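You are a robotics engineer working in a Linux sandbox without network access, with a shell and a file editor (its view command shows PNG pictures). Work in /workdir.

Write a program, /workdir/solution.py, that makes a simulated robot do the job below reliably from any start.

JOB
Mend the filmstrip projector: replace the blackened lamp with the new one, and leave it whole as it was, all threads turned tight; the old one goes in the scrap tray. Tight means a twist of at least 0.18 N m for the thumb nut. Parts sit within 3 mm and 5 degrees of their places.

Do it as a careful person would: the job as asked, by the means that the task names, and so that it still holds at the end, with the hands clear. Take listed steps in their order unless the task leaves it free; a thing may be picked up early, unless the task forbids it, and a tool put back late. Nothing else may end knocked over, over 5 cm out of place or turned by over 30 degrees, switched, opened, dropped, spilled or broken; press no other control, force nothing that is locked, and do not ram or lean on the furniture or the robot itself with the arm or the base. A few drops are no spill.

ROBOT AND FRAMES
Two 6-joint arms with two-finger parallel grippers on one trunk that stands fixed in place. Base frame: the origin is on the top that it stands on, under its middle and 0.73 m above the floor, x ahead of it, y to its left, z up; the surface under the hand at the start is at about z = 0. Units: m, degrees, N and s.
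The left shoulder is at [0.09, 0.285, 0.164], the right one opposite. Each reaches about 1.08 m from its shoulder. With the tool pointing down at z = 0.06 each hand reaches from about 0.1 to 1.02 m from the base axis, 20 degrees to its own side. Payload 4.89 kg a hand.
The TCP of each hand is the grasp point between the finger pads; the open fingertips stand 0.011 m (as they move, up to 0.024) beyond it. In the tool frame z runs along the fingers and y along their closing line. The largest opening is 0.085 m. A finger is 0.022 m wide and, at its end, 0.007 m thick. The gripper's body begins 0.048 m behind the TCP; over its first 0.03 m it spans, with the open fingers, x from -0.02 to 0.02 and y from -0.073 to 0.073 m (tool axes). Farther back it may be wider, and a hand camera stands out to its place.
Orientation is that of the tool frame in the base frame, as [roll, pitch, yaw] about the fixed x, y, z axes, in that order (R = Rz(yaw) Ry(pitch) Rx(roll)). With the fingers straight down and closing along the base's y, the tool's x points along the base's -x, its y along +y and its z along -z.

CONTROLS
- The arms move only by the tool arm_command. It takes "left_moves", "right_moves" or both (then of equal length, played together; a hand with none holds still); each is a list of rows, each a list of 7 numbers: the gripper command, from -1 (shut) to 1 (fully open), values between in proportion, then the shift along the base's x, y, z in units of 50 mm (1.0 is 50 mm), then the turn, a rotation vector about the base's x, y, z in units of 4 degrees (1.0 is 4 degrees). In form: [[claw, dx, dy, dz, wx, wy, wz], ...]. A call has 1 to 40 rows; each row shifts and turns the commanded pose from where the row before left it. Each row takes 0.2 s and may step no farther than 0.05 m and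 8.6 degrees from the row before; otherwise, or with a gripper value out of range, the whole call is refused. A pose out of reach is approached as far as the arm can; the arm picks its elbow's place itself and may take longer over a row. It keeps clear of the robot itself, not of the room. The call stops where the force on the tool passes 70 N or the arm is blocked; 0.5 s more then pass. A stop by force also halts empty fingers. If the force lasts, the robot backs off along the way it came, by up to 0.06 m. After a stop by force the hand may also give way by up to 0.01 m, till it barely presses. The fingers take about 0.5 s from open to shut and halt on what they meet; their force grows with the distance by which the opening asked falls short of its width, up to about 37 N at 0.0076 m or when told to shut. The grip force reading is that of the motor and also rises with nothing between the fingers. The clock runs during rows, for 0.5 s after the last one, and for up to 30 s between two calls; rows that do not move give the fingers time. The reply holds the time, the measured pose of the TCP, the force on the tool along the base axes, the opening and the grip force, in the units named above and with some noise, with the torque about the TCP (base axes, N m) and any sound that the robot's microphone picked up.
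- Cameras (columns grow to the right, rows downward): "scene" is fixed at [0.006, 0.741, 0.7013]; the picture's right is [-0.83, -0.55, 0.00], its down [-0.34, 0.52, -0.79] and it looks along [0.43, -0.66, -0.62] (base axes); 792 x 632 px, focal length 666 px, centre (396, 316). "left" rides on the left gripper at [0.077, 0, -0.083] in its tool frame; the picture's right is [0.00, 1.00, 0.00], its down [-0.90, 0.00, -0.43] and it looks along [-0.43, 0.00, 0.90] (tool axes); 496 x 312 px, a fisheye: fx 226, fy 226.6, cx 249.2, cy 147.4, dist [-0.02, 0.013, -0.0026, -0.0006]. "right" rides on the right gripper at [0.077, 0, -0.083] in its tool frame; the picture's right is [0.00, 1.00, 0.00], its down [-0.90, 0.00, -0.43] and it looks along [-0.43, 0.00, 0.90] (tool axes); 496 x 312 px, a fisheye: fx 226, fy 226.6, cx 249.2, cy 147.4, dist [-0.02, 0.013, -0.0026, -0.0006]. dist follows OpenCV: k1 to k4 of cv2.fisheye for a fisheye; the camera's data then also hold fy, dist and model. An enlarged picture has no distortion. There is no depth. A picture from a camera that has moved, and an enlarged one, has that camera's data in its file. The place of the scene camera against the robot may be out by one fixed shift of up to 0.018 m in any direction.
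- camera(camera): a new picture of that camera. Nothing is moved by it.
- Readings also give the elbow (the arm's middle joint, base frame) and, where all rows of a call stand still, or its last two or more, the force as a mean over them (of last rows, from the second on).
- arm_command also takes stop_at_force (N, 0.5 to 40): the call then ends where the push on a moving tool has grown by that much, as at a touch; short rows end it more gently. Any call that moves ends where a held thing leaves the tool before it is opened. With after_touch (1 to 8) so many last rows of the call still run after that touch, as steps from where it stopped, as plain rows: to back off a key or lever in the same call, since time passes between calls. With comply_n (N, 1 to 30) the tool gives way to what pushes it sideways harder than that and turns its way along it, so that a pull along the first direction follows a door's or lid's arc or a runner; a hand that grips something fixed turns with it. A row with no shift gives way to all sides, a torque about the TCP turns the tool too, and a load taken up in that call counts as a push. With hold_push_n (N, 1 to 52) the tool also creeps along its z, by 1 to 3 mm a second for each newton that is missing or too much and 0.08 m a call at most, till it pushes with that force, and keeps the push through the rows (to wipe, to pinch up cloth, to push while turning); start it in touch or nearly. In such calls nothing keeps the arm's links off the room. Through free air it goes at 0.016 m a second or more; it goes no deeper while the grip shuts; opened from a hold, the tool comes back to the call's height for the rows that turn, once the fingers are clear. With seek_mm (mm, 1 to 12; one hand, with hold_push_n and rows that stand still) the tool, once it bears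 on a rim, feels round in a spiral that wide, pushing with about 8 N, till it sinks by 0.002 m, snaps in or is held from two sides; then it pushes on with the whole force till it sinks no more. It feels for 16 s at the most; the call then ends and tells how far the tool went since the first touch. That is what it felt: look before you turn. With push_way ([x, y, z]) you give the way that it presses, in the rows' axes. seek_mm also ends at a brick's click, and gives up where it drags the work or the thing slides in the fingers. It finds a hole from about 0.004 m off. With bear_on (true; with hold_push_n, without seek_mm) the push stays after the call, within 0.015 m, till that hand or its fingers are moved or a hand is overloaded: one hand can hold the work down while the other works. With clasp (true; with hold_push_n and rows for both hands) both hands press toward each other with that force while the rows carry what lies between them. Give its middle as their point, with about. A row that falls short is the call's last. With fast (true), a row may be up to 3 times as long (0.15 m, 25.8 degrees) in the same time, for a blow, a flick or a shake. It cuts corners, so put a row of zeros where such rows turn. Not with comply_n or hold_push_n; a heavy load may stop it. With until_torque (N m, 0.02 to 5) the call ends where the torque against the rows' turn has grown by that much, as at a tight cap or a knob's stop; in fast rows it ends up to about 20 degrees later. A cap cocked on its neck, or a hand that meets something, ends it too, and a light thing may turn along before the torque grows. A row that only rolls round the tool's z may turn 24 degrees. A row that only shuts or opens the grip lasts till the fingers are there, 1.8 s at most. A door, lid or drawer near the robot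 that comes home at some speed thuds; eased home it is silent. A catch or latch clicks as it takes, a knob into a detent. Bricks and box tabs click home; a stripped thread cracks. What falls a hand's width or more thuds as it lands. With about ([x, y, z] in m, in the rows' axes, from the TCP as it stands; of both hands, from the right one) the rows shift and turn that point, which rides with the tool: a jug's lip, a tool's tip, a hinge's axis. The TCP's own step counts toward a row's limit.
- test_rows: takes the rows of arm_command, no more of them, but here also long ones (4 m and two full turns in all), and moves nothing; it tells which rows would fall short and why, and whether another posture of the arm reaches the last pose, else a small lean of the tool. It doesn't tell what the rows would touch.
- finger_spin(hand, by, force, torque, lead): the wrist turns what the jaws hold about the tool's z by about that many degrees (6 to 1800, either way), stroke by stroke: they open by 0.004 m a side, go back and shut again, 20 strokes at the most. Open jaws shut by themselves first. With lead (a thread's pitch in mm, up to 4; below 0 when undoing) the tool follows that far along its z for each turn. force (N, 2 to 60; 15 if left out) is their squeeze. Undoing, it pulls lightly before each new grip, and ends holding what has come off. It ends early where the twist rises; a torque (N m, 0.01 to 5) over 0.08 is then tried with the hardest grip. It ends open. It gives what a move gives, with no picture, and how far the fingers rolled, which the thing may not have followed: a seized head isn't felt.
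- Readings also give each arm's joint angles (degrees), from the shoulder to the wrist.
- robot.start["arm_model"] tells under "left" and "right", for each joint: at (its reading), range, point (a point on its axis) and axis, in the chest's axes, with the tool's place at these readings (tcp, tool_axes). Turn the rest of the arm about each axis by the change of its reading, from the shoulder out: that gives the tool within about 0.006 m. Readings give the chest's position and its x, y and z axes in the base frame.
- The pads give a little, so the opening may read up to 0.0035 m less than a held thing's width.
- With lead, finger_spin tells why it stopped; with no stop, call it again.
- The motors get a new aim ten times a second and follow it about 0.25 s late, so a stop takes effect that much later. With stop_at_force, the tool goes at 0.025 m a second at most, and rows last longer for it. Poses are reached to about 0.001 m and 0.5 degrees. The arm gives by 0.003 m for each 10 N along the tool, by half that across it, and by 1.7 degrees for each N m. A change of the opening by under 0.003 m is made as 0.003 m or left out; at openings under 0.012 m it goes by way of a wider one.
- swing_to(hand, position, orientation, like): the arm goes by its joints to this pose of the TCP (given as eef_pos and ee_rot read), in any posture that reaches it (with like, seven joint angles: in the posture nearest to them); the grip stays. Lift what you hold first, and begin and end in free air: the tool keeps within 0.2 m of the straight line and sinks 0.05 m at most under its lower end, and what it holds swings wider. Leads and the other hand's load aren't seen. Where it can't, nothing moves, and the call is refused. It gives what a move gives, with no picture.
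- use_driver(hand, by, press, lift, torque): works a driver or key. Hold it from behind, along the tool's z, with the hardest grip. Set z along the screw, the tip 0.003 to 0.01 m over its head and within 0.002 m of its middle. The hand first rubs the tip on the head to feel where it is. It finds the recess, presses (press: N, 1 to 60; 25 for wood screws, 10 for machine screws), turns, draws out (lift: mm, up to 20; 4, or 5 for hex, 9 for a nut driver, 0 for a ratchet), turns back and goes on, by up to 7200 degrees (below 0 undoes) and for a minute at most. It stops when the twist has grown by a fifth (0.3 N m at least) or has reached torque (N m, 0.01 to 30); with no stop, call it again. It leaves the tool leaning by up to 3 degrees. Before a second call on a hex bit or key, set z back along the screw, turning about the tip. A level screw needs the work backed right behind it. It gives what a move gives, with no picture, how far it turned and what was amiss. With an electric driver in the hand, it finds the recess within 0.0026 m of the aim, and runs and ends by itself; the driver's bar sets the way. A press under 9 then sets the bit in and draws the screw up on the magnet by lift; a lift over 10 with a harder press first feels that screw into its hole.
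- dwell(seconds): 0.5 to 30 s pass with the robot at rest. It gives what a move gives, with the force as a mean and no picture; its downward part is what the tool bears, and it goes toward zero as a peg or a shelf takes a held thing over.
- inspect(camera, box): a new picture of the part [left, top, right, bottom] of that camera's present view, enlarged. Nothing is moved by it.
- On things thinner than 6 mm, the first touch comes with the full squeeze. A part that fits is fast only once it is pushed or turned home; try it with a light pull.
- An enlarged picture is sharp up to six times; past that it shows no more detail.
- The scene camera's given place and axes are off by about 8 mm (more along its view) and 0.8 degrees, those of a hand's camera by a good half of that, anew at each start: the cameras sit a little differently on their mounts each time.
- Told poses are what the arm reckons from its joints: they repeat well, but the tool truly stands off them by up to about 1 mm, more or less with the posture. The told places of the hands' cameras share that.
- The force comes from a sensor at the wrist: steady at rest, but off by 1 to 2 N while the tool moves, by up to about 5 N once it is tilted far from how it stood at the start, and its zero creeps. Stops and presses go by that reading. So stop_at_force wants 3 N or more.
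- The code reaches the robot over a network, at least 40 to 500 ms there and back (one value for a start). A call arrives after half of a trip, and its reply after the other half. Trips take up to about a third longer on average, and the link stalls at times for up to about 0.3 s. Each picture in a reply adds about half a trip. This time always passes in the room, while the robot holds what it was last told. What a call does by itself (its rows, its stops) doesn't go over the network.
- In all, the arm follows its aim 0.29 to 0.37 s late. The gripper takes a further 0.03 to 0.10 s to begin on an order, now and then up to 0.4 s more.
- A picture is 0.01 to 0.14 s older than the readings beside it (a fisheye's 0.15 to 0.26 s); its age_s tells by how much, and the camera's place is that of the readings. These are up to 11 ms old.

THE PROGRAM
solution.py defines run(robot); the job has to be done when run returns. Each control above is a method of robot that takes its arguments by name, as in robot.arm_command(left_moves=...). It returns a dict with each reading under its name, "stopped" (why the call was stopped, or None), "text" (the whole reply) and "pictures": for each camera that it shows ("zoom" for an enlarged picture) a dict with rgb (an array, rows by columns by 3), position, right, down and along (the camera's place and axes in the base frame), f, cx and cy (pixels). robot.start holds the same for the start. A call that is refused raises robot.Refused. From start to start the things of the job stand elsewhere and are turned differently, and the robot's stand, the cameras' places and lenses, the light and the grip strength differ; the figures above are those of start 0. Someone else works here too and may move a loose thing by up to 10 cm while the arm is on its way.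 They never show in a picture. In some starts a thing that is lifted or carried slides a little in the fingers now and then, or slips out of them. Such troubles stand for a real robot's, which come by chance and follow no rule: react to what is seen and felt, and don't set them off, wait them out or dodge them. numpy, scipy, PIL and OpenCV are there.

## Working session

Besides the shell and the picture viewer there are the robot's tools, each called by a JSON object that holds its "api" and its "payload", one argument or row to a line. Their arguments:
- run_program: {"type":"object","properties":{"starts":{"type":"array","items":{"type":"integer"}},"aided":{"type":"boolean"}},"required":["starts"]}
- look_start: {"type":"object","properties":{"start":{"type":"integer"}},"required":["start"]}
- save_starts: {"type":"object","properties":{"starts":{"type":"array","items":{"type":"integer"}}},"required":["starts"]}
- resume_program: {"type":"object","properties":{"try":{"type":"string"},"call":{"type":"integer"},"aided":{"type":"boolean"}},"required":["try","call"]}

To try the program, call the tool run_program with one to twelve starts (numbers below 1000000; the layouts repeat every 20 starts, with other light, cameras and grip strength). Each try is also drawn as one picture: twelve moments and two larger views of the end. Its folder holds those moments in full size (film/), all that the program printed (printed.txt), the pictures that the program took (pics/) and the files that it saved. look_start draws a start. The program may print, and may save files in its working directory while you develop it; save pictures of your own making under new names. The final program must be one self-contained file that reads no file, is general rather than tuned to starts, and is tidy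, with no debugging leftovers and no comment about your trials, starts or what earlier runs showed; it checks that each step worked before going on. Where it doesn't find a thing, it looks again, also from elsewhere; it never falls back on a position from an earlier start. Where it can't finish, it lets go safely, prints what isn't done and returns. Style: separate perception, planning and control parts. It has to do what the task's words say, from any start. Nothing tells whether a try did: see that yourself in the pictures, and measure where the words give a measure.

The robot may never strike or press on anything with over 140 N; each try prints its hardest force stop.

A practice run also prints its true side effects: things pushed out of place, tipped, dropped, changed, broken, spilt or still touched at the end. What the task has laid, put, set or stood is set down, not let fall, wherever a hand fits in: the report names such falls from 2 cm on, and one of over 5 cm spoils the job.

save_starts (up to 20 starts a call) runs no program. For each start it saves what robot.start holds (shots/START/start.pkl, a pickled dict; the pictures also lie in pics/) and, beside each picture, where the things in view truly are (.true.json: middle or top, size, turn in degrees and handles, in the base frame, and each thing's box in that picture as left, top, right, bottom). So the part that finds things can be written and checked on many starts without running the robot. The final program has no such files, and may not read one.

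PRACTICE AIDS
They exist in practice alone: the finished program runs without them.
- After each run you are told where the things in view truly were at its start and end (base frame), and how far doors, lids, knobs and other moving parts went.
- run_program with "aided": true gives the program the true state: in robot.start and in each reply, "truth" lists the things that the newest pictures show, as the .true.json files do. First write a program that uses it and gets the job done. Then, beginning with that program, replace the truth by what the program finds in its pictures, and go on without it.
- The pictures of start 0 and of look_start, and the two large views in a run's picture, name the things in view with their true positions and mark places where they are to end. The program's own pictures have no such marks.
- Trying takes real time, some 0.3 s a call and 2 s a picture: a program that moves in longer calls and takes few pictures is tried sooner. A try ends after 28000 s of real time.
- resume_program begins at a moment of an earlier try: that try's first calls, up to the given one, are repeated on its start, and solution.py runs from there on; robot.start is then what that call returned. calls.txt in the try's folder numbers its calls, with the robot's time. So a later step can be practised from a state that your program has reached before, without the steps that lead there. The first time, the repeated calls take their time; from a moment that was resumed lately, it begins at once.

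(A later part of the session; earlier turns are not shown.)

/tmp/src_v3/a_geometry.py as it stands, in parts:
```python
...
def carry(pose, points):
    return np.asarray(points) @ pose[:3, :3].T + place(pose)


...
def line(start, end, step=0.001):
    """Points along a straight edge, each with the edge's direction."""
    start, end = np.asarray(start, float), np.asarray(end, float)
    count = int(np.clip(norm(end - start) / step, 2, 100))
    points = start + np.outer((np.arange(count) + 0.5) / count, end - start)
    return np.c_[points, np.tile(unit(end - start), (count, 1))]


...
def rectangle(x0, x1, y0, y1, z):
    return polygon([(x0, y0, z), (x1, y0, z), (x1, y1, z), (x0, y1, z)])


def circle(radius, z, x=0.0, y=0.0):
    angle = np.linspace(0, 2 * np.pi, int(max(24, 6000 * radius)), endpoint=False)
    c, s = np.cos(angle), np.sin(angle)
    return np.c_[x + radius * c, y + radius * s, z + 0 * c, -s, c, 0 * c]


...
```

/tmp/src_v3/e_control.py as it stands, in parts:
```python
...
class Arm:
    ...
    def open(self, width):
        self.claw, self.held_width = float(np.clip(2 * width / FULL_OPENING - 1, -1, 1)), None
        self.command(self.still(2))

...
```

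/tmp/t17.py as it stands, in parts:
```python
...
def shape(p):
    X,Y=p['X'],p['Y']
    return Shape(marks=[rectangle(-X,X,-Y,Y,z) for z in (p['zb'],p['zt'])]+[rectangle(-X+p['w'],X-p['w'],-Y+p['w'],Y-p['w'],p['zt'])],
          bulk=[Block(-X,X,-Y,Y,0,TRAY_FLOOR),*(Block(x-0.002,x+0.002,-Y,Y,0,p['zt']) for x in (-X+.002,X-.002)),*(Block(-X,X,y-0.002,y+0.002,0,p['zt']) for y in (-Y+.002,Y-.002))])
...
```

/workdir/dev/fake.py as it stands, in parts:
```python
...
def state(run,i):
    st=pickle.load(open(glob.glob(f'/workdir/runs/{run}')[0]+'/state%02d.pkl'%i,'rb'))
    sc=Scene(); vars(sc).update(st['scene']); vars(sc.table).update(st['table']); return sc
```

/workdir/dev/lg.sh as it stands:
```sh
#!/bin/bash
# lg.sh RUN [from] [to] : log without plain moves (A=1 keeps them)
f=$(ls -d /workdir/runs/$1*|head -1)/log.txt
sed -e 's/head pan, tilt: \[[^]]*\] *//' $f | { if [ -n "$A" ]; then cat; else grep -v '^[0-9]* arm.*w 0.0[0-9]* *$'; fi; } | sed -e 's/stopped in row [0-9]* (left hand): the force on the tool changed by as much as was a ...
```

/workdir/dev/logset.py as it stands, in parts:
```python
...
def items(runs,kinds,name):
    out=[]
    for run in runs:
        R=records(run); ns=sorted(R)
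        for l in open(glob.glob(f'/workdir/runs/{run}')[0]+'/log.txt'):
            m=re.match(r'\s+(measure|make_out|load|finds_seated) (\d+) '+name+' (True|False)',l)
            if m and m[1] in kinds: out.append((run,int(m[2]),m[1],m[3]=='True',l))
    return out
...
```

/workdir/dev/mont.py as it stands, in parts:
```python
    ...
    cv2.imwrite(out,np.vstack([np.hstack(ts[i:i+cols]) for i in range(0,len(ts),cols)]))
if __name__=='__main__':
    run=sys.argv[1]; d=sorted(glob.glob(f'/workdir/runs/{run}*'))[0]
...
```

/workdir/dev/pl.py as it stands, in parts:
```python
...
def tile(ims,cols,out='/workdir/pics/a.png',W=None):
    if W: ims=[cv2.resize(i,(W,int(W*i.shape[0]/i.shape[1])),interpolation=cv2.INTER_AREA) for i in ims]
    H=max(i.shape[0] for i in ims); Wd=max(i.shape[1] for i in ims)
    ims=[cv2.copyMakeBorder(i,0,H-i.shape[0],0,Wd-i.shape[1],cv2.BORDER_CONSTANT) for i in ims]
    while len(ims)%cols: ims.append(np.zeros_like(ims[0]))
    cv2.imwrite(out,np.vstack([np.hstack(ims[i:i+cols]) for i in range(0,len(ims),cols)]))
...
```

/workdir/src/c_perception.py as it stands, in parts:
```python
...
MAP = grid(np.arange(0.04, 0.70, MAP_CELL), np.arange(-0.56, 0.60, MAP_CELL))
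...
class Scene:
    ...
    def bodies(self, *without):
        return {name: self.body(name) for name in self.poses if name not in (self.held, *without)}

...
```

View /workdir/pics/a.png

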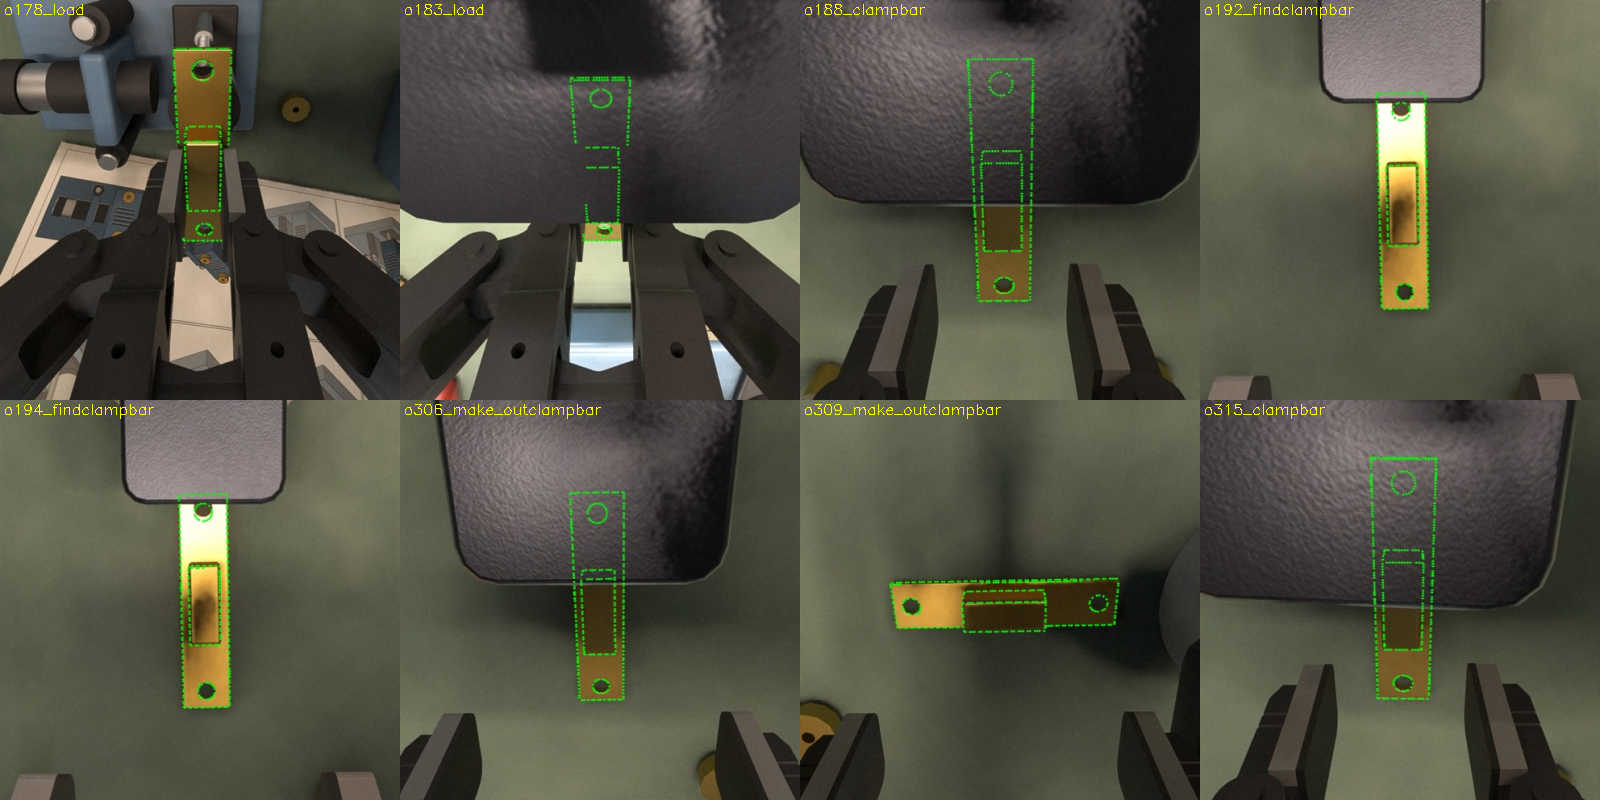

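View /workdir/runs/028_start18/film.png

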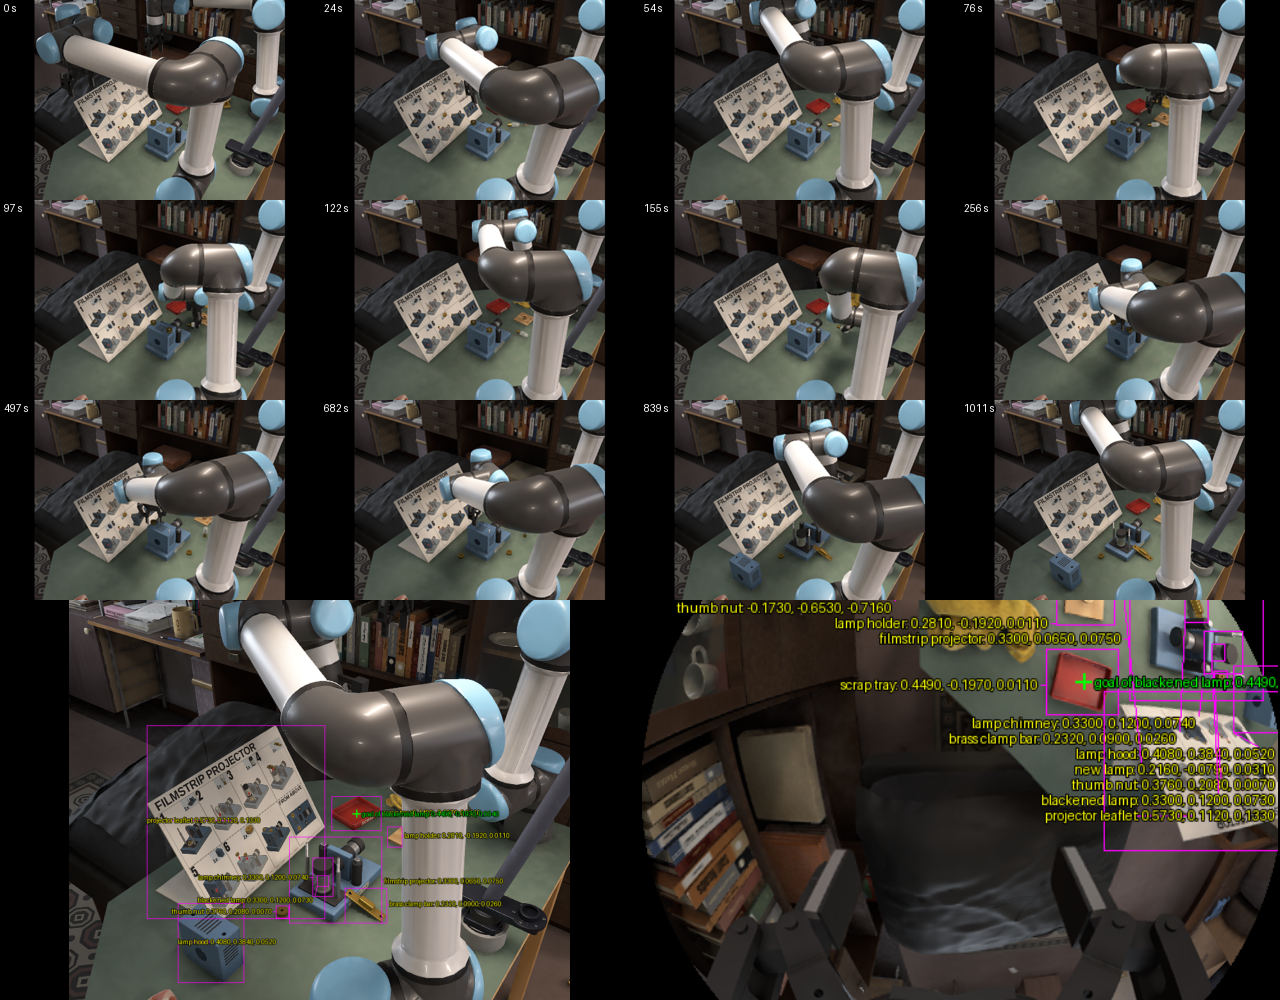

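```bash
cd /workdir && cat dev/pl.py dev/fake.py; for s in 2 5 6 7 8; do echo "--- $s"; grep -B4 -A3 '!! FAIL' runs/028_start$s/log.txt | sed -e 's/head pan, tilt: \[[^]]*\] *//' | cut -c1-190 | head -18; done
```

```text
import sys,pickle,glob,time,os,numpy as np,cv2
np.set_printoptions(precision=4,suppress=True,linewidth=200)
exec(compile('\n\n'.join(open(f).read() for f in sorted(glob.glob('/workdir/src/*.py'))),'src','exec'))
I4=np.eye(4)
_cache={}
def records(run):
    d=sorted(glob.glob(f'/workdir/runs/{run}*'))[0]
    if d not in _cache:
        out={}; f=open(d+'/views.pkl','rb')
        while True:
            try: r=pickle.load(f); r['dir']=d; out[r['n']]=r
            except EOFError: break
        fs=sorted((f for f in glob.glob(d+'/pics/*.png') if '/000_' not in f),key=lambda f:int(os.path.basename(f).split('_')[0]))
        for r,f in zip(out.values(),fs[len(fs)-len(out):]): r['file']=f
        _cache[d]=out
    return _cache[d]
def scene_of(r):
    s=Scene(); s.poses=dict(r['poses']); s.mounted=set(r['mounted']); s.held=r['held']; s.in_hand=r['in_hand']; return s
def load(run,n):
    r=records(run)[n]; pic=dict(r['lens']); pic['rgb']=cv2.imread(r['file'])[:,:,::-1]
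    s=scene_of(r); b={'hand':hand(r['tool'],r['opening']),**s.bodies()}
    if s.held: b[s.held]=s.load(r['tool'])
    v=View(pic,r['corr'],r['tc'],b); v.r=r; v.scene=s; v.n=n
    return v
def eye_of(v):
    e=Eye.__new__(Eye); e.scene=v.scene; e.view=lambda *a: v; return e
def draw(v,bodies,scale=2,im=None,col=(0,255,0)):
    if im is None: im=cv2.resize(v.lens['rgb'][:,:,::-1],None,fx=scale,fy=scale,interpolation=cv2.INTER_CUBIC)
    for b in bodies:
        P,n=v.outline(b); dots(v,carry(b.pose,P),im,scale,col)
    return im
def dots(v,P,im,scale,col=(0,255,0)):
    for u in v.project(P): cv2.circle(im,tuple(int(round(((a+0.5)*scale-0.5)*16)) for a in u),14,col,-1,cv2.LINE_AA,4)
def crop(v,im,scale,P,half):
    u=(v.project(P)*scale).astype(int); h=int(half/v.pixel_size(P)*scale)
    return cv2.resize(cv2.getRectSubPix(im,(2*h,2*h),tuple(map(float,u))),(300,300))
def tile(ims,cols,out='/workdir/pics/a.png',W=None):
    if W: ims=[cv2.resize(i,(W,int(W*i.shape[0]/i.shape[1])),interpolation=cv2.INTER_AREA) for i in ims]
    H=max(i.shape[0] for i in ims); Wd=max(i.shape[1] for i in ims)
    ims=[cv2.copyMakeBorder(i,0,H-i.shape[0],0,Wd-i.shape[1],cv2.BORDER_CONSTANT) for i in ims]
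    while len(ims)%cols: ims.append(np.zeros_like(ims[0]))
    cv2.imwrite(out,np.vstack([np.hstack(ims[i:i+cols]) for i in range(0,len(ims),cols)]))
def brief(T,sh=None):
    p=place(T) if sh is None else carry(T,sh.middle)
    return '(%.1f %.1f %.1f) yaw %.1f tilt %.1f'%(*(p*1000),heading(T[:3,0] if tilt(T)<45 else T[:3,2]),tilt(T))
exec(open('/workdir/dev/pl.py').read())
def euler(p,r):
    T=shift(*p); T[:3,:3]=Rotation.from_euler('xyz',r,degrees=True).as_matrix(); return T
class FakeArm:
    side='left'
    def __init__(s,start=0):
        st=pickle.load(open(f'/workdir/shots/{start}/start.pkl','rb'))
        s.robot=type('R',(),{'start':st}); s.chain=Chain(st,'left'); s.joints=list(st['left_joint angles']); s.pose=euler(st['left_eef_pos'],st['left_ee_rot']); s.opening=0.04; s.tests=0
    def follow(s,path):
        c=s.chain; a=np.array(s.joints)[c.used]
        for goal in path:
            for _ in range(20):
                tool,points,axes=c.forward(a)
                e=np.r_[place(goal)-place(tool),np.radians(rotation_between(tool,goal))]
                if abs(e).max()<1e-5: break
                J=np.c_[np.cross(axes,place(tool)-points),axes].T
                a=a+np.degrees(np.clip(np.linalg.solve(J.T@J+1e-6*np.eye(6),J.T@e),-.5,.5))
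        j=np.zeros(7); j[c.used]=a; s.joints=list(j); s.pose=path[-1]
    def reaches(s,path): s.tests+=1; return True
def state(run,i):
    st=pickle.load(open(glob.glob(f'/workdir/runs/{run}')[0]+'/state%02d.pkl'%i,'rb'))
    sc=Scene(); vars(sc).update(st['scene']); vars(sc.table).update(st['table']); return sc
--- 2
355 arm 846.6 l [0.3291, 0.1199, 0.1976] [180.0, 0.0, 179.9] F [0.8, -1.0, -0.6] w 0.0806 
356 arm 849.5 l [0.3923, 0.337, 0.1975] [179.9, -0.3, 179.8] F [-0.4, 0.1, -0.1] w 0.0806 
358 arm 851.3 l [0.3929, 0.3364, 0.1593] [-179.6, 0.0, 179.8] F [-0.3, 0.6, 0.3] w 0.0806 
   measure 359 hood False sup 0.26 (382.2 345.6 0.1) yaw -1.5 tilt 0.2 moved [-10.5   9.7   0.1] ERR [ 28.2 -37.2   0.1] true yaw -92.0 tilt 0 0.1s
!! FAIL Lost the hood could not be seen in place ['install', 'take_upright', 'take', 'reach_for', 'locate']
360 arm 852.9 l [0.3929, 0.3364, 0.1594] [-179.6, 0.0, 179.8] F [-0.1, 0.4, 0.3] w 0.0851 
362 arm 858.1 l [0.3697, 0.0002, 0.3606] [-180.0, -19.8, 180.0] F [0.0, 0.0, -0.2] w 0.0851 
365 arm 862.8 l [0.3932, 0.3359, 0.2997] [180.0, -15.3, -179.8] F [-0.5, -0.5, 0.2] w 0.0851 
--- 5
172 arm 212.8 l [0.1726, -0.1037, 0.026] [-179.8, 0.4, 119.7] F [0.1, 0.5, 0.4] w 0.0394 
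173 arm 215.2 l [0.1728, -0.1037, 0.0813] [-179.8, 0.4, 119.7] F [1.1, 0.7, 0.1] w 0.0394 
175 arm 219.8 l [0.168, -0.0956, 0.2999] [-179.8, -15.0, -180.0] F [0.6, 0.0, 0.3] w 0.0394 
   find new lamp True [(177, 90, 0.87), (177, 0, 0.15)] ('(160.9 -63.8 11.0) yaw -60.2 tilt 90.0', 'ERR [-0.7  0.3 -1. ] true yaw -150.0 tilt 90') 0.2s
!! FAIL Failure the new lamp still lies on its side ['stand_lamp']
178 arm 221.6 l [0.168, -0.0956, 0.2999] [-179.8, -15.0, -180.0] F [0.7, 0.2, -0.1] w 0.0511 
180 arm 225.3 l [0.3698, 0.0009, 0.3592] [179.9, -20.3, 179.8] F [0.3, -0.5, -0.4] w 0.0511 
183 arm 230.0 l [0.1765, -0.0916, 0.1218] [179.9, 0.0, -179.8] F [0.2, 0.2, 0.6] w 0.0511 
--
189 arm 236.7 l [0.1766, -0.0917, 0.1216] [-180.0, 0.2, -90.2] F [0.2, 0.6, 0.6] w 0.0394 
190 arm 242.0 l [0.208, -0.1472, 0.1209] [-179.9, -50.0, 119.5] F [0.6, -0.6, 0.6] w 0.0394 
192 arm 243.7 l [0.208, -0.1472, 0.0626] [-180.0, -50.0, 119.5] F [0.3, -0.9, 1.3] w 0.0394 
   measure 193 new lamp False sup 0.02 (161.8 -64.6 11.9) yaw -61.1 tilt 89.5 moved [ 0.9 -0.   0. ] ERR [-31.2 -74.7  -0.8] true yaw -151.0 tilt 90 0.3s
!! FAIL Lost the new lamp could not be seen in place ['stand_lamp', 'take', 'reach_for', 'locate']
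194 arm 245.5 l [0.2081, -0.1472, 0.0626] [180.0, -49.9, 120.0] F [0.3, -0.6, 1.3] w 0.0511 
196 arm 250.7 l [0.3701, 0.0005, 0.3593] [179.8, -20.1, -180.0] F [0.6, 0.4, 0.6] w 0.0511 
199 arm 254.2 l [0.1764, -0.0917, 0.2999] [-179.9, -14.9, 179.8] F [0.4, 0.5, 0.5] w 0.0511 
--- 6
282 arm 712.9 l [0.3299, 0.12, 0.1145] [179.9, -0.3, -179.6] F [0.3, -0.7, 0.2] w 0.0247 
283 arm 714.1 l [0.3295, 0.12, 0.0987] [179.9, -0.3, -179.6] F [-2.8, 1.1, 6.2] w 0.0247  heard: snap
284 arm 715.8 l [0.3295, 0.1201, 0.0987] [-180.0, -0.3, -179.6] F [-0.2, -0.9, 0.9] w 0.0391 
285 arm 718.1 l [0.3299, 0.1201, 0.1525] [-180.0, -0.3, -179.6] F [0.3, -0.9, -0.4] w 0.0395 
!! FAIL Failure the lamp does not come out of its socket ['scrap', 'take', 'lift']
286 arm 719.4 l [0.3299, 0.1201, 0.1525] [-180.0, -0.3, -179.6] F [0.4, -1.2, 0.2] w 0.0517 
288 arm 723.1 l [0.3703, 0.0001, 0.3596] [179.8, -19.9, -179.8] F [-0.3, 0.1, 2.8] w 0.0517 
291 arm 724.6 l [0.3703, 0.0002, 0.3596] [179.8, -19.9, -179.8] F [-0.3, -0.3, 3.0] w 0.0395 
--
383 arm 852.6 l [0.1463, 0.0009, 0.1173] [-179.9, 0.1, -90.3] F [-0.2, -0.9, -0.2] w 0.0338 
384 arm 856.3 l [0.1202, 0.0042, 0.1174] [-176.3, -0.1, -178.7] F [0.2, -1.1, 0.2] w 0.0338 
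386 arm 857.9 l [0.1194, 0.005, 0.086] [-176.3, -0.1, -178.7] F [-0.1, -1.1, 0.8] w 0.0338 
   measure 387 clamp bar False sup 0.27 (120.2 -0.2 0.2) yaw 0.5 tilt 3.8 moved [ 1.   0.3 -0. ] ERR [ 0.3  0.3 -0.8] true yaw -89.0 tilt 0 0.1s
!! FAIL Lost the clamp bar could not be seen in place ['install', 'take_upright', 'take', 'reach_for', 'locate']
388 arm 859.4 l [0.1194, 0.005, 0.086] [-176.3, -0.1, -178.7] F [0.3, -1.3, 0.8] w 0.046 
390 arm 864.5 l [0.369, -0.0, 0.3597] [-179.8, -19.9, 179.6] F [-0.3, -0.4, 3.1] w 0.046 
393 arm 868.2 l [0.1196, -0.0001, 0.3001] [179.8, -15.2, -179.9] F [0.2, -0.8, 2.8] w 0.046 
--
--- 7
359 arm 897.9 l [0.3285, 0.1203, 0.1983] [179.8, -0.1, -180.0] F [-1.0, -0.6, -0.5] w 0.0799 
360 arm 901.2 l [0.1202, -0.0318, 0.1986] [-179.8, -0.1, -179.4] F [-0.3, -0.2, 0.3] w 0.0799 
362 arm 903.1 l [0.1193, -0.0314, 0.1594] [-179.8, -0.1, -178.9] F [-0.5, -0.6, 0.8] w 0.0799 
   measure 363 hood False sup 0.11 (115.3 -27.6 0.2) yaw -0.1 tilt 0.2 moved [-4.1  4.3 -0. ] ERR [-16.6  75.4   0.2] true yaw -91.0 tilt 0 0.1s
!! FAIL Lost the hood could not be seen in place ['install', 'take_upright', 'take', 'reach_for', 'locate']
364 arm 904.7 l [0.1193, -0.0315, 0.1595] [-179.8, -0.1, -178.9] F [-0.8, -0.7, 1.0] w 0.0853 
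366 arm 909.6 l [0.3707, 0.0006, 0.36] [-179.8, -19.7, 179.8] F [-1.0, -1.3, -0.6] w 0.0853 
369 arm 913.8 l [0.1193, -0.0321, 0.3] [179.9, -15.5, 179.9] F [-0.8, -1.1, 0.3] w 0.0853 
--- 8
   measure 302 chimney True sup 0.77 (88.9 64.4 0.1) yaw -42.5 tilt 0.2 moved [-0.1  0.   0.1] ERR [-0.2  0.2  0.1] true yaw -135.0 tilt 0 0.1s
303 arm 774.0 l [0.0888, 0.0642, 0.1175] [179.9, 0.0, 179.9] F [-0.3, 1.3, 0.2] w 0.0619 
304 arm 776.4 l [0.0889, 0.0643, 0.0818] [179.9, 0.0, 179.9] F [0.4, 0.8, 0.5] w 0.0619 {'stop_at_force': 6}
305 arm 777.9 l [0.0889, 0.0644, 0.0818] [179.9, 0.0, 179.9] F [0.5, 0.6, 0.4] w 0.0 
!! FAIL Lost the chimney could not be seen in place ['install', 'take_upright', 'take', 'hold']
306 arm 779.2 l [0.0889, 0.0644, 0.0817] [179.9, 0.0, 179.9] F [0.4, 0.4, 0.5] w 0.03 
307 arm 781.5 l [0.0884, 0.0642, 0.1374] [179.9, 0.0, 179.9] F [0.6, 0.4, 0.6] w 0.03 
309 arm 786.4 l [0.3698, 0.0001, 0.3594] [-180.0, -19.9, -179.8] F [-0.1, 0.4, 0.8] w 0.03 
```

```bash
cd /workdir && W=190 dev/lg.sh 028_start5 | awk '/== 4 /,/== 5 /' | grep -v 'test \|slow' | head -60
```

```text
== 4 stand the new lamp up after call 44 cpu 6
   measure 47 holder True sup 0.64 (269.3 -160.9 -0.3) yaw 86.7 tilt 0.0 moved [ 0.2 -0.7 -0.2] ERR [-0.7  0.1 -0.3] -93.0 tilt 0 0.1s
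   make_out 48 new lamp True [(90,0.77),(90,0.78),(2,0.2)] ('(236.9 -160.5 22.8) yaw -61.0 tilt 90.4','ERR [-0.1  0.4 -0.4] 113.0 tilt 90') 0.1s
   measure 51 holder True sup 0.64 (269.3 -161.3 -0.6) yaw 86.7 tilt 0.0 moved [ 0.  -0.3 -0.3] ERR [-0.7 -0.3 -0.6] -93.0 tilt 0 0.1s
   make_out 52 new lamp True [(89,0.64),(89,0.64),(3,0.09)] ('(236.9 -160.7 22.2) yaw -61.4 tilt 89.0','ERR [-0.2  0.  -0.3] 113.0 tilt 90') 0.2s
   measure 59 new lamp True sup 0.79 (236.8 -160.8 22.3) yaw -60.9 tilt 89.0 moved [-0.1 -0.   0.1] ERR [-0.1  0.2 -0.2] 113.0 tilt 90 0.3s
61 arm 78.6 l [0.2524,-0.1878,0.0332] [179.3,-0.2,29.2] F [0.8,-0.1,0.1] w 0.0784 f6
   load 64 new lamp True sup 0.77 moved [ 0.1  0.1 -0.3] [ 0.1  0.1 -0.2] ERR [-1.1 -0.4  0.1] -109.0 tilt 90 0.1s
   load 70 new lamp True sup 0.75 moved [-0.  0.  0.] [ 0.1  0.1 -0. ] ERR [-0.3 -0.2 -0.1] -55.0 tilt 91 0.1s
72 arm 89.9 l [0.1678,-0.0967,0.0234] [179.6,0.1,29.2] F [0.7,0.3,1.3] w 0.062 f4 TOUCH
   find new lamp True [(78,90,0.87),(78,0,0.15)] ('(157.2 -66.3 11.5) yaw -61.0 tilt 90.0','ERR [-0.8  0.6 -1.5] 29.0 tilt 90') 0.2s
   make_out 81 new lamp True [(91,0.78),(90,0.81),(4,0.11)] ('(158.0 -66.9 11.3) yaw -61.2 tilt 89.7','ERR [-0.1 -0.1 -1.6] 29.0 tilt 90') 0.1s
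   make_out 84 new lamp True [(90,0.78),(90,0.78)] ('(157.5 -67.0 12.1) yaw -61.0 tilt 89.8','ERR [-0.4 -0.1 -0.8] 29.0 tilt 90') 0.1s
   measure 92 new lamp True sup 0.81 (157.5 -67.2 12.1) yaw -61.0 tilt 89.9 moved [-0.  -0.2 -0. ] ERR [-0.5 -0.3 -0.8] 29.0 tilt 90 0.3s
94 arm 122.2 l [0.1768,-0.1033,0.0272] [-179.8,0.1,119.3] F [0.6,0.6,0.6] w 0.0386 f6
   load 97 new lamp True sup 0.71 moved [ 0.1 -0.2 -1. ] [0.  0.3 0.2] ERR [-0.2 -0.1 -0.1] 29.0 tilt 90 0.1s
   load 103 new lamp True sup 0.74 moved [-0.  0.  0.] [ 0.   0.  -0.1] ERR [-0.3  0.4  0.2] 30.0 tilt 89 0.1s
105 arm 132.0 l [0.1727,-0.1051,0.0272] [-179.9,-0.2,119.3] F [0.9,-0.3,0.9] w 0.025 f4 TOUCH
   find new lamp True [(111,90,0.86),(111,0,0.13)] ('(140.6 -74.9 10.9) yaw -60.6 tilt 90.0','ERR [-1.2  1.1 -2.1] -151.0 tilt 90') 0.2s
   make_out 114 new lamp True [(90,0.81),(90,0.82),(8,0.13)] ('(141.1 -75.5 12.3) yaw -60.7 tilt 89.9','ERR [-0.7  0.4 -0.6] -151.0 tilt 90') 0.1s
   make_out 117 new lamp True [(90,0.77),(90,0.76)] ('(140.9 -75.6 12.3) yaw -60.7 tilt 89.6','ERR [-0.9  0.3 -0.4] -151.0 tilt 90') 0.1s
   measure 125 new lamp True sup 0.76 (141.1 -75.9 12.3) yaw -60.6 tilt 89.6 moved [ 0.2 -0.2 -0. ] ERR [-0.7  0.1 -0.4] -151.0 tilt 90 0.3s
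127 arm 162.0 l [0.1608,-0.1116,0.0276] [180.0,0.0,119.4] F [0.3,0.6,0.1] w 0.0394 f6
   load 130 new lamp True sup 0.73 moved [ 0.4 -0.2 -0.6] [-0.   0.9 -0.1] ERR [-0.2 -0.5  0.4] -151.0 tilt 90 0.1s
   load 136 new lamp True sup 0.72 moved [ 0.1 -0.  -0.1] [-0.   0.1  0. ] ERR [-0.6  0.6  0.4] -151.0 tilt 90 0.1s
138 arm 171.9 l [0.1732,-0.1048,0.0272] [-179.8,0.5,119.4] F [-0.3,0.2,1.9] w 0.025 f4 TOUCH
   find new lamp True [(144,90,0.86),(144,0,0.14)] ('(148.3 -71.2 11.1) yaw -60.6 tilt 90.0','ERR [-0.5  0.8 -2. ] -151.0 tilt 90') 0.2s
   make_out 147 new lamp True [(90,0.81),(90,0.81),(5,0.13)] ('(148.3 -71.7 12.5) yaw -60.5 tilt 90.4','ERR [-0.5  0.3 -0.7] -151.0 tilt 90') 0.1s
   make_out 150 new lamp True [(90,0.77),(91,0.76)] ('(148.5 -71.5 12.0) yaw -60.6 tilt 90.2','ERR [-0.3  0.4 -1.1] -151.0 tilt 90') 0.1s
   measure 158 new lamp True sup 0.79 (148.6 -71.9 12.1) yaw -60.6 tilt 90.2 moved [ 0.  -0.3  0.1] ERR [-0.2  0.1 -1. ] -151.0 tilt 90 0.3s
160 arm 201.7 l [0.1676,-0.107,0.0258] [180.0,0.1,119.3] F [0.1,1.0,0.1] w 0.0394 f6
   load 163 new lamp True sup 0.75 moved [ 0.2 -0.2 -1.2] [-0.   0.1  0. ] ERR [-0.9 -0.1 -0.1] -150.0 tilt 90 0.1s
   load 169 new lamp True sup 0.75 moved [ 0.  -0.  -0.1] [ 0. -0.  0.] ERR [-0.5 -0.1  0.4] -150.0 tilt 90 0.1s
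171 arm 211.5 l [0.1726,-0.1037,0.0261] [-179.8,0.4,119.7] F [0.3,-0.1,0.9] w 0.025 f4 TOUCH
   find new lamp True [(177,90,0.87),(177,0,0.15)] ('(160.9 -63.8 11.0) yaw -60.2 tilt 90.0','ERR [-0.7  0.3 -1. ] -150.0 tilt 90') 0.2s
!! FAIL Failure the new lamp still lies on its side ['stand_lamp']
   make_out 184 new lamp True [(90,0.81),(90,0.81),(6,0.12)] ('(161.2 -64.4 11.6) yaw -60.3 tilt 89.9','ERR [-0.4 -0.4 -0.4] -150.0 tilt 90') 0.1s
   make_out 187 new lamp True [(89,0.75),(89,0.76)] ('(160.9 -64.6 11.9) yaw -60.3 tilt 89.5','ERR [-0.7 -0.5  0.2] -150.0 tilt 90') 0.1s
   measure 193 new lamp False sup 0.02 (161.8 -64.6 11.9) yaw -61.1 tilt 89.5 moved [ 0.9 -0.   0. ] ERR [-31.2 -74.7  -0.8] -151.0 tilt 90 0.3s
!! FAIL Lost the new lamp could not be seen in place ['stand_lamp','take','reach_for','locate']
   find new lamp True [(201,90,0.82),(201,0,0.1)] ('(192.1 10.9 11.4) yaw -61.3 tilt 90.0','ERR [-1.   0.7 -1.6] -151.0 tilt 90') 0.3s
   make_out 204 new lamp True [(89,0.84),(89,0.82),(2,0.1)] ('(192.6 10.3 11.4) yaw -61.5 tilt 89.5','ERR [-0.7  0.  -1.3] -151.0 tilt 90') 0.2s
   make_out 207 new lamp True [(89,0.77),(89,0.76)] ('(192.1 10.2 12.4) yaw -61.6 tilt 89.3','ERR [-1.1 -0.1 -0.3] -151.0 tilt 90') 0.1s
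   measure 213 new lamp True sup 0.72 (192.1 10.1 12.4) yaw -61.2 tilt 89.4 moved [-0.  -0.1  0. ] ERR [-1.  -0.  -0.3] -151.0 tilt 90 0.3s
215 arm 276.4 l [0.2119,-0.0264,0.0285] [-179.8,0.0,119.0] F [1.3,0.7,0.0] w 0.0394 f6
   load 218 new lamp True sup 0.70 moved [ 0.2 -0.1 -0.5] [ 0.   1.3 -0.1] ERR [-0.5  0.1  0.7] -151.0 tilt 90 0.1s
   load 230 new lamp True sup 0.75 moved [-0. -0. -0.] [ 0.  -0.1  0.1] ERR [-0.5 -0.3  0.3] 165.0 tilt 89 0.1s
232 arm 288.6 l [0.1967,0.0056,0.0286] [-179.7,0.8,74.4] F [1.1,-0.2,1.1] w 0.025 f4 TOUCH
   find new lamp True [(238,90,0.78),(238,0,0.08)] ('(212.7 44.3 10.7) yaw -105.7 tilt 90.0','ERR [-0.7  0.5 -2.3] 164.0 tilt 90') 0.3s
   make_out 241 new lamp True [(90,0.81),(90,0.81)] ('(213.0 43.7 12.0) yaw -105.9 tilt 89.6','ERR [-0.5 -0.1 -0.8] 164.0 tilt 90') 0.1s
   make_out 244 new lamp True [(90,0.81),(90,0.81)] ('(212.9 43.8 12.2) yaw -105.8 tilt 89.8','ERR [-0.5 -0.1 -0.7] 164.0 tilt 90') 0.2s
   measure 252 new lamp True sup 0.73 (213.3 44.1 12.5) yaw -105.6 tilt 89.8 moved [0.4 0.4 0.3] ERR [-0.   0.3 -0.4] 164.0 tilt 90 0.3s
254 arm 317.1 l [0.1998,-0.0029,0.0295] [179.7,32.0,-105.9] F [0.7,-1.1,0.6] w 0.0394 f6
   load 257 new lamp True sup 0.66 moved [ 0.8 -0.1 -1.1] [-0.   0.  -0.1] ERR [-0.7 -0.5  0.9] 164.0 tilt 90 0.1s
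   load 265 new lamp True sup 0.64 moved [-0.1 -0.   0.1] [-0.  -0.  -0.1] ERR [-0.1 -0.6  1.2] 63.0 tilt 0 0.1s
267 arm 330.2 l [0.1758,-0.0461,0.0487] [-179.3,-58.0,118.4] F [0.4,-1.3,2.3] w 0.025 f4 TOUCH
   measure 270 new lamp True sup 0.69 (167.7 -31.1 -0.0) yaw -59.6 tilt 0.3 moved [-0.2  0.7 -0. ] ERR [-0.4 -0.2 -0. ] 63.0 tilt 0 0.1s
== 5 take the first nut off after call 270 cpu 21
```

```bash
cd /workdir && A=1 W=150 dev/lg.sh 028_start6 | awk '/== 10 /,/== 11 /' | grep -v 'test \|slow' | sed -e 's/\[-*1[78][0-9.]*,[-0-9.]*,[-0-9.]*\] //' | head -70
```

```text
== 10 put the old lamp in the scrap tray after call 261 cpu 18
263 arm 688.3 l [0.4392,-0.0314,0.1376] F [0.0,-0.7,-0.4] w 0.0388 
264 arm 691.2 l [0.3288,0.1192,0.1923] F [0.5,-1.0,-0.1] w 0.0388 
266 arm 692.8 l [0.33,0.12,0.1532] F [-0.1,-1.1,0.6] w 0.0388 
   measure 267 projector True sup 0.68 (329.2 120.3 -0.0) yaw 0.3 tilt 0.1 moved [0.1 0.1 0. ] ERR [-0.5  0.1 -0.1] -90.0 tilt 0 0.3s
   measure 268 old lamp True sup 0.63 (329.5 120.4 42.0) yaw -2.8 tilt 0.1 moved [0.3 0.2 0. ] ERR [ 0.5  0.3 -0. ] -90.0 tilt 0 0.1s
269 arm 695.0 l [0.329,0.1202,0.1331] F [0.0,-0.8,0.3] w 0.0388 
270 arm 697.5 l [0.3293,0.1201,0.0985] F [-0.3,-0.4,0.9] w 0.0388 f6
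271 arm 698.8 l [0.3295,0.1202,0.0985] F [-1.1,0.7,3.4] w 0.0247 
272 arm 700.0 l [0.3295,0.1203,0.0985] F [-0.1,-1.3,-2.7] w 0.0247 
273 arm 701.3 l [0.3295,0.1203,0.0985] F [-0.1,-1.5,-6.0] w 0.0247 
274 arm 702.6 l [0.3295,0.1203,0.0985] F [0.2,-1.5,-12.5] w 0.0247 
275 arm 703.9 l [0.33,0.12,0.1039] F [0.0,-0.4,-0.1] w 0.0247  heard: pop
276 arm 705.2 l [0.33,0.1201,0.1049] F [-0.2,-0.6,0.0] w 0.0247 
277 arm 706.4 l [0.33,0.1198,0.1066] F [0.0,-1.0,0.0] w 0.0247 
278 arm 707.7 l [0.33,0.12,0.1089] F [0.4,-0.8,-0.2] w 0.0247 
279 arm 709.0 l [0.3302,0.12,0.1098] F [0.0,-0.6,0.2] w 0.0247 
280 arm 710.3 l [0.33,0.1201,0.1118] F [0.0,-0.6,-0.2] w 0.0247 
281 arm 711.6 l [0.33,0.12,0.1125] F [0.0,-0.8,0.2] w 0.0247 
282 arm 712.9 l [0.3299,0.12,0.1145] F [0.3,-0.7,0.2] w 0.0247 
283 arm 714.1 l [0.3295,0.12,0.0987] F [-2.8,1.1,6.2] w 0.0247  heard: snap
284 arm 715.8 l [0.3295,0.1201,0.0987] F [-0.2,-0.9,0.9] w 0.0391 
285 arm 718.1 l [0.3299,0.1201,0.1525] F [0.3,-0.9,-0.4] w 0.0395 
!! FAIL Failure the lamp does not come out of its socket ['scrap','take','lift']
286 arm 719.4 l [0.3299,0.1201,0.1525] F [0.4,-1.2,0.2] w 0.0517 
288 arm 723.1 l [0.3703,0.0001,0.3596] F [-0.3,0.1,2.8] w 0.0517 
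291 arm 724.6 l [0.3703,0.0002,0.3596] F [-0.3,-0.3,3.0] w 0.0395 
292 arm 726.9 l [0.3292,0.1205,0.36] F [0.0,-1.3,0.1] w 0.0395 
294 arm 729.5 l [0.3294,0.1194,0.1527] F [-0.2,-1.2,1.0] w 0.0395 
   measure 295 projector True sup 0.67 (329.2 120.1 0.0) yaw 0.3 tilt 0.1 moved [-0.1 -0.2  0.1] ERR [-0.5 -0.1 -0.1] -90.0 tilt 0 0.3s
   measure 296 old lamp True sup 0.62 (329.1 120.1 42.3) yaw 3.0 tilt 0.3 moved [-0.   0.2  0. ] ERR [0.2 0.1 0.3] -90.0 tilt 0 0.1s
297 arm 731.5 l [0.3287,0.1204,0.1332] F [-0.2,-0.5,0.6] w 0.0395 
298 arm 734.0 l [0.3299,0.1199,0.0984] F [-0.1,-0.8,1.2] w 0.0391 f6
299 arm 735.3 l [0.3298,0.1201,0.0985] F [-0.5,-0.2,1.6] w 0.0247 
300 arm 736.5 l [0.3298,0.1201,0.0985] F [0.8,-1.1,-5.4] w 0.0247 
301 arm 737.8 l [0.3298,0.1201,0.0985] F [0.3,-1.3,-9.0] w 0.0247 
302 arm 739.1 l [0.3299,0.12,0.1035] F [-0.2,-0.8,-0.5] w 0.0247  heard: pop
303 arm 743.0 l [0.3301,0.1201,0.2138] F [-0.2,-0.9,-0.6] w 0.0247 
   load 304 old lamp True sup 0.56 moved [-0.6  0.   0.4] [0.  0.2 0. ] ERR [ 1.1  0.  -1. ] -90.0 tilt 0 0.1s
306 arm 746.8 l [0.4387,-0.1624,0.2138] F [0.0,-0.5,-0.1] w 0.0247 
308 arm 749.2 l [0.4389,-0.1633,0.0856] F [0.2,-1.0,0.5] w 0.0247 
   measure 309 tray True sup 0.64 (439.4 -163.1 0.0) yaw 103.5 tilt 0.0 moved [ 0.5 -0.2  0.1] ERR [ 0.4 -0.1 -1. ] -77.0 tilt 0 0.1s
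   load 310 old lamp True sup 0.47 moved [ 0.1  0.  -0.2] [-0.  -0.2  0. ] ERR [ 0.4  0.2 -0.7] -90.0 tilt 1 0.3s
311 arm 751.0 l [0.4395,-0.1625,0.0705] F [0.1,-0.7,0.7] w 0.0247 
312 arm 752.6 l [0.4394,-0.1637,0.0603] F [-0.2,-1.0,1.7] w 0.0247 f4 TOUCH
313 arm 753.9 l [0.4394,-0.1636,0.0602] F [-0.1,-0.5,1.1] w 0.0391 
314 arm 756.2 l [0.439,-0.1635,0.1155] F [0.0,-0.3,-0.2] w 0.0395 
   measure 315 old lamp True sup 0.59 (438.7 -163.5 4.0) yaw 2.6 tilt 0.1 moved [-0.7 -0.1 -0. ] ERR [-0.3  0.5  0. ] -90.0 tilt 0 0.1s
== 11 fit the new lamp after call 315 cpu 20
```

```bash
cd /workdir && W=250 dev/lg.sh 028_start5 | awk '/== 4 /,/== 5 /' | grep 'test \|slow' | head -14; echo; for s in 2 3 5 6 7 8 10 14 15 16 17 18; do echo "s$s: $(grep 'measure.*\(new lamp\|nut\|hood\|clamp bar\|chimney\) True' runs/028_start$s/log.txt | awk -F'[()]' '{split($2,a," "); if (a[3]<3 && a[3]>-3) {n=$1; sub(/.*measure [0-9]* /,"",n); sub(/ True.*/,"",n); if(!(n in seen)){seen[n]=1; printf "%s(%d,%d) ", n,a[1],a[2]}}}')"; done
```

```text
53 test the arm would meet the other arm
85 test the arm would meet the other arm
86 test the arm would meet the other arm
118 test the arm would meet the other arm
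119 test the arm would meet the other arm
151 test the arm would meet the other arm
152 test the arm would meet the other arm
219 test the arm would meet the other arm
220 test the arm would meet the other arm
221 test the arm would meet the other arm
223 test the arm would meet the other arm
224 test the arm would meet the other arm
245 test the arm would meet the other arm
246 test the arm would meet the other arm

s2: new lamp(232,-79) first nut(168,96) second nut(376,208) hood(392,335) clamp bar(136,-16) chimney(376,-79) 
s3: new lamp(184,-96) first nut(216,64) second nut(376,208) hood(409,416) chimney(440,0) 
s5: new lamp(167,-31) first nut(216,64) second nut(376,207) hood(391,336) clamp bar(103,95) chimney(391,-80) 
s6: new lamp(199,-96) first nut(215,63) second nut(375,207) hood(359,336) chimney(440,-32) 
s7: new lamp(231,-80) first nut(215,64) second nut(374,208) hood(119,-31) clamp bar(376,336) chimney(328,-81) 
s8: new lamp(376,-111) first nut(167,96) second nut(375,207) hood(169,-31) clamp bar(392,336) chimney(89,64) 
s10: new lamp(216,-80) first nut(216,63) second nut(376,207) hood(392,334) chimney(408,-80) 
s14: new lamp(216,-80) first nut(216,64) second nut(376,208) hood(359,335) chimney(439,-63) 
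s15: new lamp(280,-96) first nut(216,64) second nut(375,207) hood(392,336) clamp bar(168,-47) chimney(375,-80) 
s16: new lamp(328,-111) first nut(215,64) second nut(376,207) hood(184,-63) clamp bar(392,336) chimney(440,63) 
s17: new lamp(216,-95) first nut(216,64) second nut(375,208) hood(392,336) chimney(440,32) 
s18: new lamp(215,-79) first nut(216,63) second nut(376,207) hood(407,384) 
```

```bash
cd /workdir && cat > dev/mapv.py <<'EOF'
exec(open('/workdir/dev/fake.py').read())
def mapim(sc,extra=(),S=700):
    im=np.full((int(1.2*S),int(.75*S),3),60,np.uint8)
    P=lambda p:(int(p[0]*S),int((0.62-p[1])*S))
    for m,c in ((sc.table.bare,(110,150,110)),(sc.table.covered,(40,40,140))):
        for p in MAP[m]: cv2.rectangle(im,P(p-0.002),P(p+0.002),c,-1)
    for n,b in sc.bodies().items():
        for s in b.shape.solids:
            cv2.polylines(im,[cv2.convexHull(np.array([P(p) for p in carry(b.pose,s.points)]))],True,(255,255,255),1)
    for x in np.arange(0,.75,.1): cv2.line(im,P((x,-.56)),P((x,.6)),(90,90,90),1); cv2.putText(im,'%.1f'%x,P((x,-.57)),0,.4,(0,255,255))
    for y in np.arange(-.5,.6,.1): cv2.line(im,P((0,y)),P((.7,y)),(90,90,90),1); cv2.putText(im,'%.1f'%y,P((.7,y)),0,.4,(0,255,255))
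    for pts,c in extra:
        for p in pts: cv2.circle(im,P(p),2,c,-1)
    return im
if __name__=='__main__' and len(sys.argv)>1:
    tile([mapim(state(a.split(':')[0],int(a.split(':')[1]))) for a in sys.argv[1:]],3)
EOF
python dev/mapv.py 028_start2:11 028_start8:11 028_start14:11
```

```text
(no output)
```

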